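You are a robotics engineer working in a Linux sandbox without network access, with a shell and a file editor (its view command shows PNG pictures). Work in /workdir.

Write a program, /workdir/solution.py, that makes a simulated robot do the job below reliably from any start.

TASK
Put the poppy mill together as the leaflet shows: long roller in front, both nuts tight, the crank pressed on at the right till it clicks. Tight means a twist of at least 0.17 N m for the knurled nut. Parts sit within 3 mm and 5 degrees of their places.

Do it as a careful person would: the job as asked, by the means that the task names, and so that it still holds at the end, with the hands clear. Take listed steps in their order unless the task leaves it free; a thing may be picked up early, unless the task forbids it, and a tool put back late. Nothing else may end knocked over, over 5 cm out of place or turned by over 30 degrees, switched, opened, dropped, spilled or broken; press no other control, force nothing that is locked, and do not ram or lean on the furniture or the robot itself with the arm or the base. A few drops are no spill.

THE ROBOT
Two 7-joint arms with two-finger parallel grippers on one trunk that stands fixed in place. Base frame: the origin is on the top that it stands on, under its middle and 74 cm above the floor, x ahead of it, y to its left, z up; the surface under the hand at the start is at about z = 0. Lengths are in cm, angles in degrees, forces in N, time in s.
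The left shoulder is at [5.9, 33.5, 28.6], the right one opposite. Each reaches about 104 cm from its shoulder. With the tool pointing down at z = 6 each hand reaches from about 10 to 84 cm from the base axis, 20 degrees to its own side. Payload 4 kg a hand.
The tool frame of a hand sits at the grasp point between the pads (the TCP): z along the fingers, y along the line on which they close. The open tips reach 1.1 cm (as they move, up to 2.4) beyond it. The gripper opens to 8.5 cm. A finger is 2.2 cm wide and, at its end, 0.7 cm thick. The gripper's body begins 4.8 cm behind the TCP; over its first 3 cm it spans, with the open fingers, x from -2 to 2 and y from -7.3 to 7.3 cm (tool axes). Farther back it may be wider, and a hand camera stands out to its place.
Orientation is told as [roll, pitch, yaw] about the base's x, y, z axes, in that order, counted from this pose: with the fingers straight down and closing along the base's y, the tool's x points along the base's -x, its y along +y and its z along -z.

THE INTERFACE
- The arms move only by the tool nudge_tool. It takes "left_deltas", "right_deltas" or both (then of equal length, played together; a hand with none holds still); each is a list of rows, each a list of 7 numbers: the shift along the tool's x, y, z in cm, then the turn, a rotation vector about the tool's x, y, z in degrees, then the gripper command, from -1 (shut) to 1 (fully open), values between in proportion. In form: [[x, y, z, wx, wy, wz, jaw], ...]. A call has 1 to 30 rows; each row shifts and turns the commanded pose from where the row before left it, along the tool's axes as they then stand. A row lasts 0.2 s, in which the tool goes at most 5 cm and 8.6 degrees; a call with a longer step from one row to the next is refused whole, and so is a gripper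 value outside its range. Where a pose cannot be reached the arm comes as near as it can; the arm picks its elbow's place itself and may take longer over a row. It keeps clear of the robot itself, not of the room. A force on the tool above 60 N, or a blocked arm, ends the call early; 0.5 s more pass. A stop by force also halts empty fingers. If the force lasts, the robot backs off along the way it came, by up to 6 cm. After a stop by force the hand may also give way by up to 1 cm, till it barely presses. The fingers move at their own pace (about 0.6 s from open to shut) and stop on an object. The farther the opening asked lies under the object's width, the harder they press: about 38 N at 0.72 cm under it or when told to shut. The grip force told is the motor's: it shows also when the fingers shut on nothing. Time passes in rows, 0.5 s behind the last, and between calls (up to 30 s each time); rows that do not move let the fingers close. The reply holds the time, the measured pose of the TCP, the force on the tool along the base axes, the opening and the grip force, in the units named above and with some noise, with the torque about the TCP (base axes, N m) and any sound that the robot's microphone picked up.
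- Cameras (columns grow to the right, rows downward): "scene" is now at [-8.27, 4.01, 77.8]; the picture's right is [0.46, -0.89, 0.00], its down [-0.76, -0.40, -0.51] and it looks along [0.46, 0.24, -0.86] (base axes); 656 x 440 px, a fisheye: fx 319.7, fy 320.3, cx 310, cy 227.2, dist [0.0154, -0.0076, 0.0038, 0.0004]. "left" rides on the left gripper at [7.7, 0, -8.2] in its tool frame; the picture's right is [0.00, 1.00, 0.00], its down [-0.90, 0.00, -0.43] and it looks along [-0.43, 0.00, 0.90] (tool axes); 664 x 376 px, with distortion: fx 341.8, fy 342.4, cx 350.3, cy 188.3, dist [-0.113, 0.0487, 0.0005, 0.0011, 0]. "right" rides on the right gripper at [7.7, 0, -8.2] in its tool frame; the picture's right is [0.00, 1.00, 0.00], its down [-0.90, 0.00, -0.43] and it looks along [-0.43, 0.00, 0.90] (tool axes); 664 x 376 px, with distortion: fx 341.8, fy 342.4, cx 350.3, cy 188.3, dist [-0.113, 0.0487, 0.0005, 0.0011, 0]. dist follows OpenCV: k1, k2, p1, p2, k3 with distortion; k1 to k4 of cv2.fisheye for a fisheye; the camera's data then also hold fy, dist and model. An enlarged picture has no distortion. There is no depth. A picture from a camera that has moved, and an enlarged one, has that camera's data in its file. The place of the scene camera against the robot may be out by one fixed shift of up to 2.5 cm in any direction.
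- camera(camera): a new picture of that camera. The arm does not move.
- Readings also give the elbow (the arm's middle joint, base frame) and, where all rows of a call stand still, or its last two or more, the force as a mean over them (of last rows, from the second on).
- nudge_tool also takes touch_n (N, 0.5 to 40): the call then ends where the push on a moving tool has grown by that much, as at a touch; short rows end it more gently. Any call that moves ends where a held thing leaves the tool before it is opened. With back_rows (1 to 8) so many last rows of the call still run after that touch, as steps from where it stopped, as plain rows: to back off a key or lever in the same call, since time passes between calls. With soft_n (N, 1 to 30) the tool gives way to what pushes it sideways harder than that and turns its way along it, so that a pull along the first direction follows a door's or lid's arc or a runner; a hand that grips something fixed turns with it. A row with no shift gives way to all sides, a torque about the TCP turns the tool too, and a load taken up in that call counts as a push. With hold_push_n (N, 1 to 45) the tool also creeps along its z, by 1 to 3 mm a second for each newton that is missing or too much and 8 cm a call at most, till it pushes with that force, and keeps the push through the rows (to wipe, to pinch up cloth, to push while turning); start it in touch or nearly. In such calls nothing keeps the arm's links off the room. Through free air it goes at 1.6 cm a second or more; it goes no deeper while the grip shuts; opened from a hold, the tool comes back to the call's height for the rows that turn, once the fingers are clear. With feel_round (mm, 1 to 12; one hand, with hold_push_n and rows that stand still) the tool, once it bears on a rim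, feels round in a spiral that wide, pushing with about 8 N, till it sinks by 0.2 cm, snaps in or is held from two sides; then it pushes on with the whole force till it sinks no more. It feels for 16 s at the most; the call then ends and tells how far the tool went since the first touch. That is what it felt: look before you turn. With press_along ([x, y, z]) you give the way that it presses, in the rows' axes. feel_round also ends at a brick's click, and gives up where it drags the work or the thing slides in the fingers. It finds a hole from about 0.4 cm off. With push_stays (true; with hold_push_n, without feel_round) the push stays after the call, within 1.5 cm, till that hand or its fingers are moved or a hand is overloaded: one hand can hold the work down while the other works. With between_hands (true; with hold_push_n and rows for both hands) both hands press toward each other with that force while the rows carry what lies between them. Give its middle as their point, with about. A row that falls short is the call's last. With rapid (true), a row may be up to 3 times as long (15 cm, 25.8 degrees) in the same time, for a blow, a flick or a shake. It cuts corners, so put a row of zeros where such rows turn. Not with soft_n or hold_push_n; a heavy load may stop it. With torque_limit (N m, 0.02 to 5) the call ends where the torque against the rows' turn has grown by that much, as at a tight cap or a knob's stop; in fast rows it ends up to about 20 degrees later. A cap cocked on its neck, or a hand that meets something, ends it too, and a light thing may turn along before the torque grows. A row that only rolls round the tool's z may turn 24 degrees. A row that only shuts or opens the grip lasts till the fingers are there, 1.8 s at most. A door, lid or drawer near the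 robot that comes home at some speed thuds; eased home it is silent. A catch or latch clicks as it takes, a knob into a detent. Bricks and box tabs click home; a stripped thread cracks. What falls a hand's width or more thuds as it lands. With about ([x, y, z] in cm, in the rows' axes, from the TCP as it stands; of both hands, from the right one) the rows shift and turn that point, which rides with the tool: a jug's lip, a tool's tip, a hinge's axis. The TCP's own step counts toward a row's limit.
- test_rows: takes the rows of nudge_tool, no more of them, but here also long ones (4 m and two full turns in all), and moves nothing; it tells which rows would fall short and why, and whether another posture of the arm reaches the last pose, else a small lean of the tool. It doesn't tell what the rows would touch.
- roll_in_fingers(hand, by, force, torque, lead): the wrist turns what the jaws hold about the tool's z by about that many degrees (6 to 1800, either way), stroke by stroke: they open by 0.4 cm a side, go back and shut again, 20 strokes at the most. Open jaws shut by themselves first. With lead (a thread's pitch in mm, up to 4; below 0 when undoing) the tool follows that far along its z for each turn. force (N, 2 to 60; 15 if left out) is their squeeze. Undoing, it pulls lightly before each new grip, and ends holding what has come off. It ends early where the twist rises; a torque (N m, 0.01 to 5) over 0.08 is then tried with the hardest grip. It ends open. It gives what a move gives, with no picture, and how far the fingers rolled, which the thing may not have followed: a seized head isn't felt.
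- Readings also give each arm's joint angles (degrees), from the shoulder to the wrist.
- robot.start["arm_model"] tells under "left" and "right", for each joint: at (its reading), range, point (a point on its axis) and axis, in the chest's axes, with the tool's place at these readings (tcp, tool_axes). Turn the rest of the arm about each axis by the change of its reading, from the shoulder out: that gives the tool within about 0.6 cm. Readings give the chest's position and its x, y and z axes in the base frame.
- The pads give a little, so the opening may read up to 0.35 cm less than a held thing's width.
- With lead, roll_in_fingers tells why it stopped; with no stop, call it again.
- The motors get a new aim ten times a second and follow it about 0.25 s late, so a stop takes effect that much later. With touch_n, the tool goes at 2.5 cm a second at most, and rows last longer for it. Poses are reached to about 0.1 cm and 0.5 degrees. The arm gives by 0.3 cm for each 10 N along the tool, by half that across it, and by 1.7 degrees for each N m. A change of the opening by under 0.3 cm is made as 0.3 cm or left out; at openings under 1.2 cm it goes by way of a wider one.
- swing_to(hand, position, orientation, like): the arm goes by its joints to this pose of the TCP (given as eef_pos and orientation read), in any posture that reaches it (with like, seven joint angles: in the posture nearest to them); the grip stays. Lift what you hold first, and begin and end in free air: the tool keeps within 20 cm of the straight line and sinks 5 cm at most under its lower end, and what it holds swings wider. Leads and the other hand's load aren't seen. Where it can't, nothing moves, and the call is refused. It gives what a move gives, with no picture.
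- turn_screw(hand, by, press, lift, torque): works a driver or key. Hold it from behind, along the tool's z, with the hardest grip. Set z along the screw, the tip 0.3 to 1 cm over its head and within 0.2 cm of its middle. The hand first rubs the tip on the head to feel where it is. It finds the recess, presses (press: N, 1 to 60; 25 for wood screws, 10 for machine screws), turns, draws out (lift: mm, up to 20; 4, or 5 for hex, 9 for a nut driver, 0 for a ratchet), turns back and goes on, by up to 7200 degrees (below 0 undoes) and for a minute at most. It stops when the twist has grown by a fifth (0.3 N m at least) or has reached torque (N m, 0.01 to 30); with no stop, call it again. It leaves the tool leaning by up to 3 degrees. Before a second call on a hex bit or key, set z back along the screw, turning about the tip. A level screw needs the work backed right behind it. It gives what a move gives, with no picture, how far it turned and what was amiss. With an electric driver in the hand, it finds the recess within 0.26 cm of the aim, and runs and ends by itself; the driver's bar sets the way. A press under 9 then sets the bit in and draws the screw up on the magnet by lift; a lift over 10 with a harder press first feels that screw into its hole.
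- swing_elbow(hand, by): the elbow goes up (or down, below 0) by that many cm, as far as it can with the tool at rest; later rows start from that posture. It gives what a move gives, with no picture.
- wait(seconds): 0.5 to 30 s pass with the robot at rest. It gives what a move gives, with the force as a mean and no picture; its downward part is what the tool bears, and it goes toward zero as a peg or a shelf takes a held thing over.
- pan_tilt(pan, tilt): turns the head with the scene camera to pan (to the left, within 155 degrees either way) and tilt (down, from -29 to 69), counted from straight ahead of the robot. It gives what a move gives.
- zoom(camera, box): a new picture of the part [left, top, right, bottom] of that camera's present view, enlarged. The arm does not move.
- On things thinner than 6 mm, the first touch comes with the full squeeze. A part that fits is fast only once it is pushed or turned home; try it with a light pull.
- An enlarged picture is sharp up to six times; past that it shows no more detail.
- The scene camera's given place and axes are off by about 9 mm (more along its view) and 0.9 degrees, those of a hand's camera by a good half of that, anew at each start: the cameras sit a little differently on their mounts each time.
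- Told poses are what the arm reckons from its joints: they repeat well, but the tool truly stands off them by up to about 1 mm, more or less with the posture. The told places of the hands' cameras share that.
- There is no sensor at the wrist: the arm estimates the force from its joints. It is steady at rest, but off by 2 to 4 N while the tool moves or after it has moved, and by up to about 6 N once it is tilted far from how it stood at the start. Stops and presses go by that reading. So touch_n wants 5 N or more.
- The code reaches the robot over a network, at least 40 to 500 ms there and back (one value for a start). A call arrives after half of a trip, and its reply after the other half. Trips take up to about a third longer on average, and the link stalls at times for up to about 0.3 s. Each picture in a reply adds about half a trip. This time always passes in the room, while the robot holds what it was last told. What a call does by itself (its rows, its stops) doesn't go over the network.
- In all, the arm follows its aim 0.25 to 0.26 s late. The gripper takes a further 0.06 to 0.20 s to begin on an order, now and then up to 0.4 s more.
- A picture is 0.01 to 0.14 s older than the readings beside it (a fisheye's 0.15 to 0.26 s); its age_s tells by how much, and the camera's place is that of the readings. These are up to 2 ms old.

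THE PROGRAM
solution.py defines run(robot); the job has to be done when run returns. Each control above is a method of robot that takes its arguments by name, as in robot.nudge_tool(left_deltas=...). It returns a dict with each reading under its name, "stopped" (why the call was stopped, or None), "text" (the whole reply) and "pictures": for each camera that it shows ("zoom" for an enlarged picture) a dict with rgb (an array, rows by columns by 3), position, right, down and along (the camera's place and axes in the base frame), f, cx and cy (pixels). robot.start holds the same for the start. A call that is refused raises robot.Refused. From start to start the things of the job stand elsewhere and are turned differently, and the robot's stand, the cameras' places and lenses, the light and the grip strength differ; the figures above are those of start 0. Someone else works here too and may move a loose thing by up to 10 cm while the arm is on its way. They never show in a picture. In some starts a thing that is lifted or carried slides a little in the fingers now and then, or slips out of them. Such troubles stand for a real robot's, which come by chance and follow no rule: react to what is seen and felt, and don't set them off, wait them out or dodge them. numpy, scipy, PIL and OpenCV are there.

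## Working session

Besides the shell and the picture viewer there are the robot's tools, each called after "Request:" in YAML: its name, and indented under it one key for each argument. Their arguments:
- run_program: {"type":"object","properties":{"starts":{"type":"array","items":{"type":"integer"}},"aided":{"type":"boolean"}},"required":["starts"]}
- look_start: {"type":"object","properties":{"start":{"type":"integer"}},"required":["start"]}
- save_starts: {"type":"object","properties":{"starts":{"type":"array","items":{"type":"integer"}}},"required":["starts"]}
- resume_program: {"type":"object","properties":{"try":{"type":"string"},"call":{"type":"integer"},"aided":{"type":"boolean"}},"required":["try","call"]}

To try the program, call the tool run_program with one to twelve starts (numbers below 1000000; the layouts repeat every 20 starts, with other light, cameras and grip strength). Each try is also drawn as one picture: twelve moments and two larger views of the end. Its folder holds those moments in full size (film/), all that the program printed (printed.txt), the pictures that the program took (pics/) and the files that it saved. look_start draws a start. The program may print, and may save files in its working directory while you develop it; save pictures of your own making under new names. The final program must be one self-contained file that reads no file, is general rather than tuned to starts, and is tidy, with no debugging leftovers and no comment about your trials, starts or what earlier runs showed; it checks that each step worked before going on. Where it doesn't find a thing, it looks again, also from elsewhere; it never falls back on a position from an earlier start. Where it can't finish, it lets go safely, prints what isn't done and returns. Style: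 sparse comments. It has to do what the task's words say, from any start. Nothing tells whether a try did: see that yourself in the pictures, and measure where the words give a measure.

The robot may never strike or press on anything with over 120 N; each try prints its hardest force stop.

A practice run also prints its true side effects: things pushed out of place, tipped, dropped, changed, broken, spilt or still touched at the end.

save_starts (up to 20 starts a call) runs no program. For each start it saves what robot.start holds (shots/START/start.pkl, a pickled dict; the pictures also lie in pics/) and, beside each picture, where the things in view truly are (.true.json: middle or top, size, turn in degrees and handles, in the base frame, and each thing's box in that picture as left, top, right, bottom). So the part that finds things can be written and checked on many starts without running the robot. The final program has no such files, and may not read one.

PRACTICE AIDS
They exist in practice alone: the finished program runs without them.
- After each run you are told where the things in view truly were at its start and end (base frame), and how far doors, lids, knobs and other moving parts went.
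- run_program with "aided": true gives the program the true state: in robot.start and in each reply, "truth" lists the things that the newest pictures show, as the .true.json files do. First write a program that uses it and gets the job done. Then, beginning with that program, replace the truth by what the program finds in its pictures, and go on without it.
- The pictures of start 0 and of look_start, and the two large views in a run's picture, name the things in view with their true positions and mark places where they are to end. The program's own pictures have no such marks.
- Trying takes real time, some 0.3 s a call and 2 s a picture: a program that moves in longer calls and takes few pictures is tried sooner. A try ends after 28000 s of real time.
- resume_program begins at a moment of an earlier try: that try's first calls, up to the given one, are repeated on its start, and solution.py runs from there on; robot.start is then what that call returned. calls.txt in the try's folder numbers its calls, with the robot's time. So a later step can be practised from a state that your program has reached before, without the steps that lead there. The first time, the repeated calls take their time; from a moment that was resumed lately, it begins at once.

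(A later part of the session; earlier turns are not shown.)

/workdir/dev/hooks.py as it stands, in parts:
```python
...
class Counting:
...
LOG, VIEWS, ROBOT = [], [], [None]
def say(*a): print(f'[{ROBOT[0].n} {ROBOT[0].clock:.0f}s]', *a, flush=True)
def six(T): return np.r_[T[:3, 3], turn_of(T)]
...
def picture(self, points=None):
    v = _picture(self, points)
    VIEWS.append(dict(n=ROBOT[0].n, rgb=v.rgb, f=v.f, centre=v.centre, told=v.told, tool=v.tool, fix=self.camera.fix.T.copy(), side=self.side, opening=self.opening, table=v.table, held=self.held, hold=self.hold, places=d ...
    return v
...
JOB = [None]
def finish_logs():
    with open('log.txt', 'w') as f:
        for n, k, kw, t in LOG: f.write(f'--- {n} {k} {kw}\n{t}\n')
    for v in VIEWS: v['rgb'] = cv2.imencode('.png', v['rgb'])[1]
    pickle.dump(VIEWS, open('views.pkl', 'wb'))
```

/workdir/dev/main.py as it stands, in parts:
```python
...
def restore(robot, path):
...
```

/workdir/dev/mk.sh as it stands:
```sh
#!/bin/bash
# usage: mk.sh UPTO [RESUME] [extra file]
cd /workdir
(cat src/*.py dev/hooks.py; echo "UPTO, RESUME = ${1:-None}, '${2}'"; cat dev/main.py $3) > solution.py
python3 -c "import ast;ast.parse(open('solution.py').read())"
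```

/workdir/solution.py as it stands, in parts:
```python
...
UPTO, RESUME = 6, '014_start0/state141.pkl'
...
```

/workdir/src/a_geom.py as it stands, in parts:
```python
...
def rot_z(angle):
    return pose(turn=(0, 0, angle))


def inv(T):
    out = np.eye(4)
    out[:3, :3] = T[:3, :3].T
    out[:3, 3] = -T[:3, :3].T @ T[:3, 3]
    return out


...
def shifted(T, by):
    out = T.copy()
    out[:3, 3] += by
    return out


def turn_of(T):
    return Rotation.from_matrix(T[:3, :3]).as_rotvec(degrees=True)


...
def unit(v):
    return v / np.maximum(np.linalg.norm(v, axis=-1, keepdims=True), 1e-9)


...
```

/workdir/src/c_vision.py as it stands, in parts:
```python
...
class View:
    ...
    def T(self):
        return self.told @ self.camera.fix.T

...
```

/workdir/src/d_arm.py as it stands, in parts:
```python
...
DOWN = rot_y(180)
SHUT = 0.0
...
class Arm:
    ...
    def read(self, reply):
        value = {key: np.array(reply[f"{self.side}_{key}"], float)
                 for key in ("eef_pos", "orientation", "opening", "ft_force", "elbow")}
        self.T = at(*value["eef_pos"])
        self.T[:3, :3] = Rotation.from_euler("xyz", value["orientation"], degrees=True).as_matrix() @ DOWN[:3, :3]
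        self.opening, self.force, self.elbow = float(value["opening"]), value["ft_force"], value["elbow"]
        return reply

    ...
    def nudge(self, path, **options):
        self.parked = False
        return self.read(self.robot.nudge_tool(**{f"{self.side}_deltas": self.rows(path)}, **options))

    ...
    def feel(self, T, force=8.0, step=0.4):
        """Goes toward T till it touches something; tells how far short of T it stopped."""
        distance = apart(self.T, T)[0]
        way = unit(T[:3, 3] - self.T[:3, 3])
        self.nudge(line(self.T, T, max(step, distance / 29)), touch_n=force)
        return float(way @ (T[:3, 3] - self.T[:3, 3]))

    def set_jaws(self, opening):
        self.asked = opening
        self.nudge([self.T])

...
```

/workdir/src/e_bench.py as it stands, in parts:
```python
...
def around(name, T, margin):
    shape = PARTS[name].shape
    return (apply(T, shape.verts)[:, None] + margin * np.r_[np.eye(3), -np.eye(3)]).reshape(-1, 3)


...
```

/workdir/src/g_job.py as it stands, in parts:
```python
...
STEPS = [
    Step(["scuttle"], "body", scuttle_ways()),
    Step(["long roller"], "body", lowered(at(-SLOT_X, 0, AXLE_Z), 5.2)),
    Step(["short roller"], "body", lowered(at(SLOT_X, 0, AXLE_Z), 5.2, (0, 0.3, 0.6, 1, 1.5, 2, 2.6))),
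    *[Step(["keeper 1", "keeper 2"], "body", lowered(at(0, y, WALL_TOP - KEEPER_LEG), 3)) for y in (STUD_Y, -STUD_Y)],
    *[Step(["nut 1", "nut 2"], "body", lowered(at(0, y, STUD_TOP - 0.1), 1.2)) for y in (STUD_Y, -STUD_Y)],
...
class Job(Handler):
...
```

Request:
resume_program:
  try: "014_start0"
  call: 141

```text
start 0: the program ran to its end; ended at 414 s after 24 calls; force stops 0; side effects: none; picture: runs/015_start0/film.png
truly, at the start (base frame, cm): meal scuttle middle [21.8, 5.5, 2.5], turned -119.0 degrees; long roller middle [22.6, -11.0, 2.8], turned 31.0 degrees; short roller middle [15.8, -13.5, 2.8], turned 31.0 degrees; axle keeper middle [39.7, 40.9, 1.6], turned 66.0 degrees; axle keeper middle [30.0, 18.5, 1.6], turned 6.0 degrees; seed hopper middle [60.6, 8.2, 4.3], turned 101.0 degrees; hopper cover middle [35.5, -21.4, 1.8], turned -171.0 degrees; knurled nut middle [41.7, 20.8, 0.8], turned -78.0 degrees; knurled nut middle [43.4, 27.5, 0.8], turned 173.0 degrees; mill crank middle [24.9, -29.5, 1.1], turned -75.0 degrees; leaflet middle [66.0, -32.7, 13.3], turned -87.0 degrees; roller rest middle [18.9, -11.6, 1.6], turned -59.0 degrees
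truly, at the end (base frame, cm): meal scuttle middle [38.3, 0.0, 3.7], turned -90.0 degrees; long roller middle [37.9, -1.5, 9.6], turned 0.0 degrees; short roller middle [41.6, 0.0, 9.6], turned 0.0 degrees; axle keeper middle [39.8, 5.7, 11.8], turned 90.0 degrees; axle keeper middle [39.8, -5.7, 11.8], turned -90.0 degrees; seed hopper middle [60.6, 8.2, 4.3], turned 101.0 degrees; hopper cover middle [35.5, -21.4, 1.8], turned -171.0 degrees; knurled nut middle [41.7, 20.8, 0.8], turned -78.0 degrees; knurled nut middle [39.8, 5.7, 14.2], turned 147.0 degrees; mill crank middle [24.9, -29.5, 1.1], turned -75.0 degrees; roller rest middle [18.7, -11.7, 1.6], turned -59.0 degrees
[141 0s] ==== STEP ['nut 1', 'nut 2']
[141 0s] choose nut 1 left w 2.45 open 4.65 pick [43.41 27.61  2.79] tilt 0 roll 262 play 16 put [39.76  5.71 16.74] tilt 0 roll 261 play 45 0.3s
[143 209s]   travel right True [ 25.8  -52.8   41.05] err [-0.12 -0.11  0.03  0.    0.2  -0.02] elbow off 5 0.1s
[145 214s]   travel left True [43.41 27.61 10.79] err [-0.07  0.06  0.1  -0.3  -0.4   0.61] elbow off 2 0.1s
[146 214s]   match inspect nut [0.74 1.  ]
[146 214s]   inspect nut 1 [43.32 27.48  0.07  0.06  0.   -1.69] moved [0.18 1.21]
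[149 218s]   feel short 0.02 err [-0.09  0.02 -0.02  0.2  -0.14  0.01] F [-3.9  0.1  0.3]
[150 220s]   jaws 0.0 2.48 F [-4.   0.1  0.2]
[155 226s]   travel left True [39.76  5.71 17.94] err [-0.01  0.03 -0.04  0.1   0.1   0.14] elbow off 4 0.1s
[156 226s]   match sight nut [0.65 1.  ]
[156 226s]   match sight body [0.85 0.12]
[156 226s]   sight hold [-0.02 -0.    0.17] [ 0.4  -1.21  0.03] anchor [-0.03 -0.02 -0.01 -0.   -0.    0.03]
[158 231s]    > nudge_tool stopped in row 16 (left hand): the force on the tool changed by as much as was asked; the commanded pose now lies on the row's line, as far along as the tool got []
[158 231s]   feel short 0.6 err [-0.07 -0.03 -0.6   0.    0.09 -0.4 ] F [-2.3  0.6  1. ]
[158 231s] nut bottom at 13.934749787064263 hold [-0.02 -0.    2.96]
[160 289s] , tilt: [0.0, 62.1]
fingers rolled: 720.0
strokes: 6 {'stopped': None, 'clock': 289.1, 'fingers rolled': 720.0, 'strokes': 6}
[160 289s] tool [  39.79    5.73   16.77   88.99 -154.48    0.65] 3.67 [-2.2  1.2 -0.4]
[162 348s] , tilt: [0.0, 62.1]
fingers rolled: 720.0
strokes: 6 {'stopped': None, 'clock': 348.3, 'fingers rolled': 720.0, 'strokes': 6}
[162 348s] tool [  39.85    5.82   16.59   89.13 -154.1     0.88] 3.59 [-2.5 -1.1 -0.5]
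[164 414s]    > roll_in_fingers the twist at the wrist rose to the torque asked for []
[164 414s] , tilt: [0.0, 62.1]
fingers rolled: 683.0
strokes: 7
stopped: the twist at the wrist rose to the torque asked for {'stopped': 'the twist at the wrist rose to the torque asked for', 'clock': 413.5, 'fingers rolled': 683.0, 'strokes': 7}
[164 414s] tool [  39.81    5.74   16.47  108.62 -141.33    0.53] 3.59 [-3.3  1.  -1. ]
[165 414s] TROUBLE stop
```

```bash
cd /workdir; cat > dev/x2.py <<'EOF'

def run(robot):
    ROBOT[0] = robot = Counting(robot, 165)
    now = robot.start
    job = JOB[0] = restore(robot, '/workdir/runs/' + RESUME)
    arm = job.arms[0]
    arm.read(robot.wait(seconds=0.5))
    def mom(): return robot.last['left_moment']
    # slow twist, reading the moment
    arm.set_jaws(SHUT); say('moment', mom())
    for k in range(8):
        arm.nudge([arm.T @ rot_z(3)] * 3); say('turn', round(turn_of(arm.T @ inv(DOWN))[2], 1), 'moment', mom(), arm.force)
    arm.set_jaws(3.6); say('moment', mom())
    for tq in (0.25, 0.35, 0.5, 0.8):
        r = arm.read(robot.roll_in_fingers(hand=arm.side, by=120, force=15, torque=tq, lead=1.0))
        say(tq, r['text'].split('head pan')[1].replace('\n', ' | '), mom())
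    finish_logs()
EOF
dev/mk.sh 6 014_start0/state141.pkl dev/x2.py; python3 dev/mont.py /tmp/m.png 2 1 1 $(ls runs/015_start0/pics/*.png | tail -4) 2>&1 | tail -1; ls runs/015_start0/pics | tail -8; cat dev/mont.py
```

```text
189_zoom.json
189_zoom.png
192_zoom.json
192_zoom.png
195_zoom.json
195_zoom.png
198_zoom.json
198_zoom.png
import sys,cv2,numpy as np
def mont(ims,cols,out,scale=1,rot=False):
    ims=[cv2.rotate(i,cv2.ROTATE_180) if rot else i for i in ims]
    h=max(i.shape[0] for i in ims);w=max(i.shape[1] for i in ims)
    rows=(len(ims)+cols-1)//cols
    M=np.zeros((rows*h,cols*w,3),np.uint8)
    for k,i in enumerate(ims): M[k//cols*h:k//cols*h+i.shape[0],k%cols*w:k%cols*w+i.shape[1]]=i
    if scale!=1: M=cv2.resize(M,None,fx=scale,fy=scale,interpolation=cv2.INTER_AREA)
    cv2.imwrite(out,M)
if __name__=='__main__':
    out,cols,scale,rot=sys.argv[1],int(sys.argv[2]),float(sys.argv[3]),int(sys.argv[4])
    mont([cv2.imread(f) for f in sys.argv[5:]],cols,out,scale,rot)
```

Request:
resume_program:
  try: "015_start0"
  call: 165

```text
start 0: the program ran to its end; ended at 498 s after 15 calls; force stops 0; side effects: none; picture: runs/016_start0/film.png
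truly, at the start (base frame, cm): meal scuttle middle [21.8, 5.5, 2.5], turned -119.0 degrees; long roller middle [22.6, -11.0, 2.8], turned 31.0 degrees; short roller middle [15.8, -13.5, 2.8], turned 31.0 degrees; axle keeper middle [39.7, 40.9, 1.6], turned 66.0 degrees; axle keeper middle [30.0, 18.5, 1.6], turned 6.0 degrees; seed hopper middle [60.6, 8.2, 4.3], turned 101.0 degrees; hopper cover middle [35.5, -21.4, 1.8], turned -171.0 degrees; knurled nut middle [41.7, 20.8, 0.8], turned -78.0 degrees; knurled nut middle [43.4, 27.5, 0.8], turned 173.0 degrees; mill crank middle [24.9, -29.5, 1.1], turned -75.0 degrees; leaflet middle [66.0, -32.7, 13.3], turned -87.0 degrees; roller rest middle [18.9, -11.6, 1.6], turned -59.0 degrees
truly, at the end (base frame, cm): meal scuttle middle [38.3, 0.0, 3.7], turned -90.0 degrees; long roller middle [37.9, -1.5, 9.6], turned 0.0 degrees; short roller middle [41.6, 0.0, 9.6], turned 0.0 degrees; axle keeper middle [39.8, 5.7, 11.8], turned 90.0 degrees; axle keeper middle [39.8, -5.7, 11.8], turned -90.0 degrees; seed hopper middle [60.6, 8.2, 4.3], turned 101.0 degrees; hopper cover middle [35.5, -21.4, 1.8], turned -171.0 degrees; knurled nut middle [41.7, 20.8, 0.8], turned -78.0 degrees; knurled nut middle [39.8, 5.7, 14.2], turned 140.0 degrees; mill crank middle [24.9, -29.5, 1.1], turned -75.0 degrees; roller rest middle [18.7, -11.7, 1.6], turned -59.0 degrees
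[167 416s]   jaws 0.0 2.35 F [-3.3  1.1 -0.5]
[167 416s] moment [-0.25, -0.57, 0.02]
[168 417s] turn 72.5 moment [-0.34, -0.85, 0.31] [-3.5  2.  -0.2]
[169 418s] turn 69.7 moment [-0.42, -0.89, 0.3] [-3.7  1.3  0. ]
[170 419s] turn 66.9 moment [-0.16, -0.56, 0.44] [-3.5  1.4  0. ]
[171 420s] turn 63.8 moment [-0.24, -0.81, 0.15] [-3.7  0.4 -0.2]
[172 422s] turn 60.6 moment [0.05, -0.46, 0.25] [-3.3  0.2  0.8]
[173 423s] turn 57.6 moment [0.08, -0.84, 0.26] [-4.7 -1.6  1.2]
[174 424s] turn 54.2 moment [0.01, -0.92, 0.09] [-5.1 -1.9  0.8]
[175 425s] turn 51.3 moment [0.02, -0.41, 0.08] [-3.7 -0.1  1.9]
[176 426s]   jaws 3.6 3.59 F [-3.5 -0.2  0.3]
[176 426s] moment [-0.08, -0.54, 0.0]
[177 438s]    > roll_in_fingers the twist at the wrist rose to the torque asked for []
[177 438s] 0.25 , tilt: [0.0, 62.1] | fingers rolled: 12.0 | strokes: 2 | stopped: the twist at the wrist rose to the torque asked for [-0.15, -0.54, -0.01]
[178 462s]    > roll_in_fingers the twist at the wrist rose to the torque asked for []
[178 462s] 0.35 , tilt: [0.0, 62.1] | fingers rolled: 72.0 | strokes: 4 | stopped: the twist at the wrist rose to the torque asked for [-0.14, -0.61, 0.0]
[179 481s] 0.5 , tilt: [0.0, 62.1] | fingers rolled: 120.0 | strokes: 2 [0.03, -0.26, 0.05]
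[180 498s] 0.8 , tilt: [0.0, 62.1] | fingers rolled: 120.0 | strokes: 2 [-0.02, -0.39, 0.0]
```

```bash
cd /workdir; cat > dev/x3.py <<'EOF'

def press_on(self, arm, tools):
    way = unit(tools[-1][:3, 3] - tools[0][:3, 3])
    rel = lambda: six(inv(self.places['body']) @ arm.T @ arm.hold)
    v = arm.picture(around(arm.held, arm.T @ arm.hold, 2))
    short = arm.feel(shifted(tools[-1], 0.3 * way), 8, 0.1)
    say('crank at', rel(), 'way in tool', arm.T[:3, :3].T @ way)
    v = arm.picture(around(arm.held, arm.T @ arm.hold, 2))
    for push in (15, 25, 35, 45):
        r = arm.nudge([arm.T] * 12, hold_push_n=push, press_along=[float(v) for v in arm.T[:3, :3].T @ way])
        say(push, r['text'].split('head pan')[1].replace('\n', ' | '), rel(), arm.force, {k: v for k, v in r.items() if not k.startswith(('left', 'right', 'text', 'pict', 'chest', 'head'))})
        v = arm.picture(around(arm.held, arm.T @ arm.hold, 2))
        if 'click' in r['text']: break
Job.press_on = press_on
STEPS[5:7] = []
EOF
dev/mk.sh 8 014_start0/state141.pkl dev/x3.py
```

```text
(no output)
```

Request:
resume_program:
  try: "014_start0"
  call: 141

```text
start 0: the program ran to its end; ended at 253 s after 32 calls; force stops 0; side effects: none; picture: runs/017_start0/film.png
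truly, at the start (base frame, cm): meal scuttle middle [21.8, 5.5, 2.5], turned -119.0 degrees; long roller middle [22.6, -11.0, 2.8], turned 31.0 degrees; short roller middle [15.8, -13.5, 2.8], turned 31.0 degrees; axle keeper middle [39.7, 40.9, 1.6], turned 66.0 degrees; axle keeper middle [30.0, 18.5, 1.6], turned 6.0 degrees; seed hopper middle [60.6, 8.2, 4.3], turned 101.0 degrees; hopper cover middle [35.5, -21.4, 1.8], turned -171.0 degrees; knurled nut middle [41.7, 20.8, 0.8], turned -78.0 degrees; knurled nut middle [43.4, 27.5, 0.8], turned 173.0 degrees; mill crank middle [24.9, -29.5, 1.1], turned -75.0 degrees; leaflet middle [66.0, -32.7, 13.3], turned -87.0 degrees; roller rest middle [18.9, -11.6, 1.6], turned -59.0 degrees
truly, at the end (base frame, cm): meal scuttle middle [38.3, 0.0, 3.7], turned -90.0 degrees; long roller middle [38.0, -1.3, 9.6], turned -180.0 degrees; short roller middle [41.6, 0.0, 9.6], turned 0.0 degrees; axle keeper middle [39.8, 5.7, 11.8], turned 90.0 degrees; axle keeper middle [39.8, -5.6, 11.8], turned -90.0 degrees; seed hopper middle [60.6, 8.2, 4.3], turned 101.0 degrees; hopper cover middle [35.5, -21.4, 1.8], turned -171.0 degrees; knurled nut middle [41.7, 20.8, 0.8], turned -78.0 degrees; knurled nut middle [43.4, 27.5, 0.8], turned 173.0 degrees; mill crank middle [37.6, -10.2, 6.3], turned 180.0 degrees; roller rest middle [18.7, -11.7, 1.6], turned -59.0 degrees; leaflet middle [66.0, -32.7, 13.3], turned -87.0 degrees
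[141 0s] ==== STEP ['crank']
[141 0s] choose crank left w 2.2 open 4.4 pick [ 25.01 -25.93   2.76] tilt 1 roll 274 play 41 put [37.88 -9.19 11.22] tilt 0 roll 217 play 46 0.1s
[143 208s]   travel right True [ 25.8  -52.8   41.05] err [-0.08  0.04  0.08  0.2  -0.1   0.08] elbow off 5 0.1s
[147 217s]   travel left True [ 25.15 -25.89  10.76] err [ 0.03  0.04  0.02  0.1   0.1  -0.1 ] elbow off 8 0.1s
[148 217s]   match inspect crank [0.68 1.  ]
[148 217s]   inspect crank [ 26.84 -25.5    0.93  75.07 -57.22 -58.69] moved [0.19 0.48]
[151 221s]   feel short -0.06 err [-0.01  0.04  0.06 -0.3  -0.17 -0.23] F [-3.5 -0.8 -0.6]
[152 223s]   jaws 0.0 2.16 F [-3.3 -1.  -0.5]
[157 229s]   travel left True [ 37.88 -11.99  11.22] err [-0.04  0.02  0.   -0.2   0.2   0.04] elbow off 4 0.1s
[158 229s]   match sight crank [0.65 0.73]
[158 229s]   match sight body [0.85 0.22]
[158 229s]   sight hold [ 0.01  0.01 -0.08] [-0.54  0.65 -0.06] anchor [ 0.02 -0.02 -0.02  0.    0.    0.01]
[161 237s]   feel short 0.31 err [ 0.31 -0.01 -0.04 -0.24  0.16  0.09] F [-0.9 -4.  -3.8]
[161 237s] crank at [-1.84 -7.43  9.58 89.85  0.13 -0.25] way in tool [-1.    0.    0.01]
[163 240s] 15 , tilt: [0.0, 62.1] [-1.88 -7.4   9.65 88.85 -0.1  -0.02] [ -0.5 -15.5  -5.5] {'stopped': None, 'clock': 240.0}
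[165 243s]    > nudge_tool None ['heard: snap']
[165 243s] 25 , tilt: [0.0, 62.1] | heard: snap [-1.89 -7.19  9.78 87.95 -0.49 -0.1 ] [ -0.1 -24.2  -6. ] {'stopped': None, 'clock': 243.1, 'heard': 'snap'}
[167 246s] 35 , tilt: [0.0, 62.1] [-1.81 -7.21  9.93 86.64 -1.01  0.13] [ -0.6 -33.2  -6.3] {'stopped': None, 'clock': 246.2}
[169 250s]    > nudge_tool stopped in row 12 (left hand): the arm was blocked; the commanded pose is now the measured one []
[169 250s] 45 , tilt: [0.0, 62.1] | stops so far: 1 | stopped in row 12 (left hand): the arm was blocked; the commanded pose is now the measured one [-1.72 -7.22  9.88 84.02 -2.16  0.29] [-1.3 -2.  -1.8] {'stopped': 'stopped in row 12 (left hand): the arm was blocked; the commanded pose is now the measured one', 'clock': 249.7, 'stops so far': 1, 'stopped in row 12 (left hand)': 'the arm was blocked; the commanded pose is now the measured one'}
[171 251s]   jaws 4.2 4.2 F [-1.8  0.7 -0.7]
[173 253s]   match check crank [0.08 1.  ]
[173 253s] TROUBLE the crank isn't to be seen where it was put
```

```bash
cd /workdir; python3 -c "
import cv2
im=cv2.imread('runs/017_start0/film.png'); print(im.shape)"; ls runs/017_start0/film
```

```text
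(1000, 1280, 3)
00_203s.png
01_203s.png
02_216s.png
03_216s.png
04_216s.png
05_229s.png
06_229s.png
07_243s.png
08_243s.png
09_243s.png
10_253s.png
11_253s.png
```

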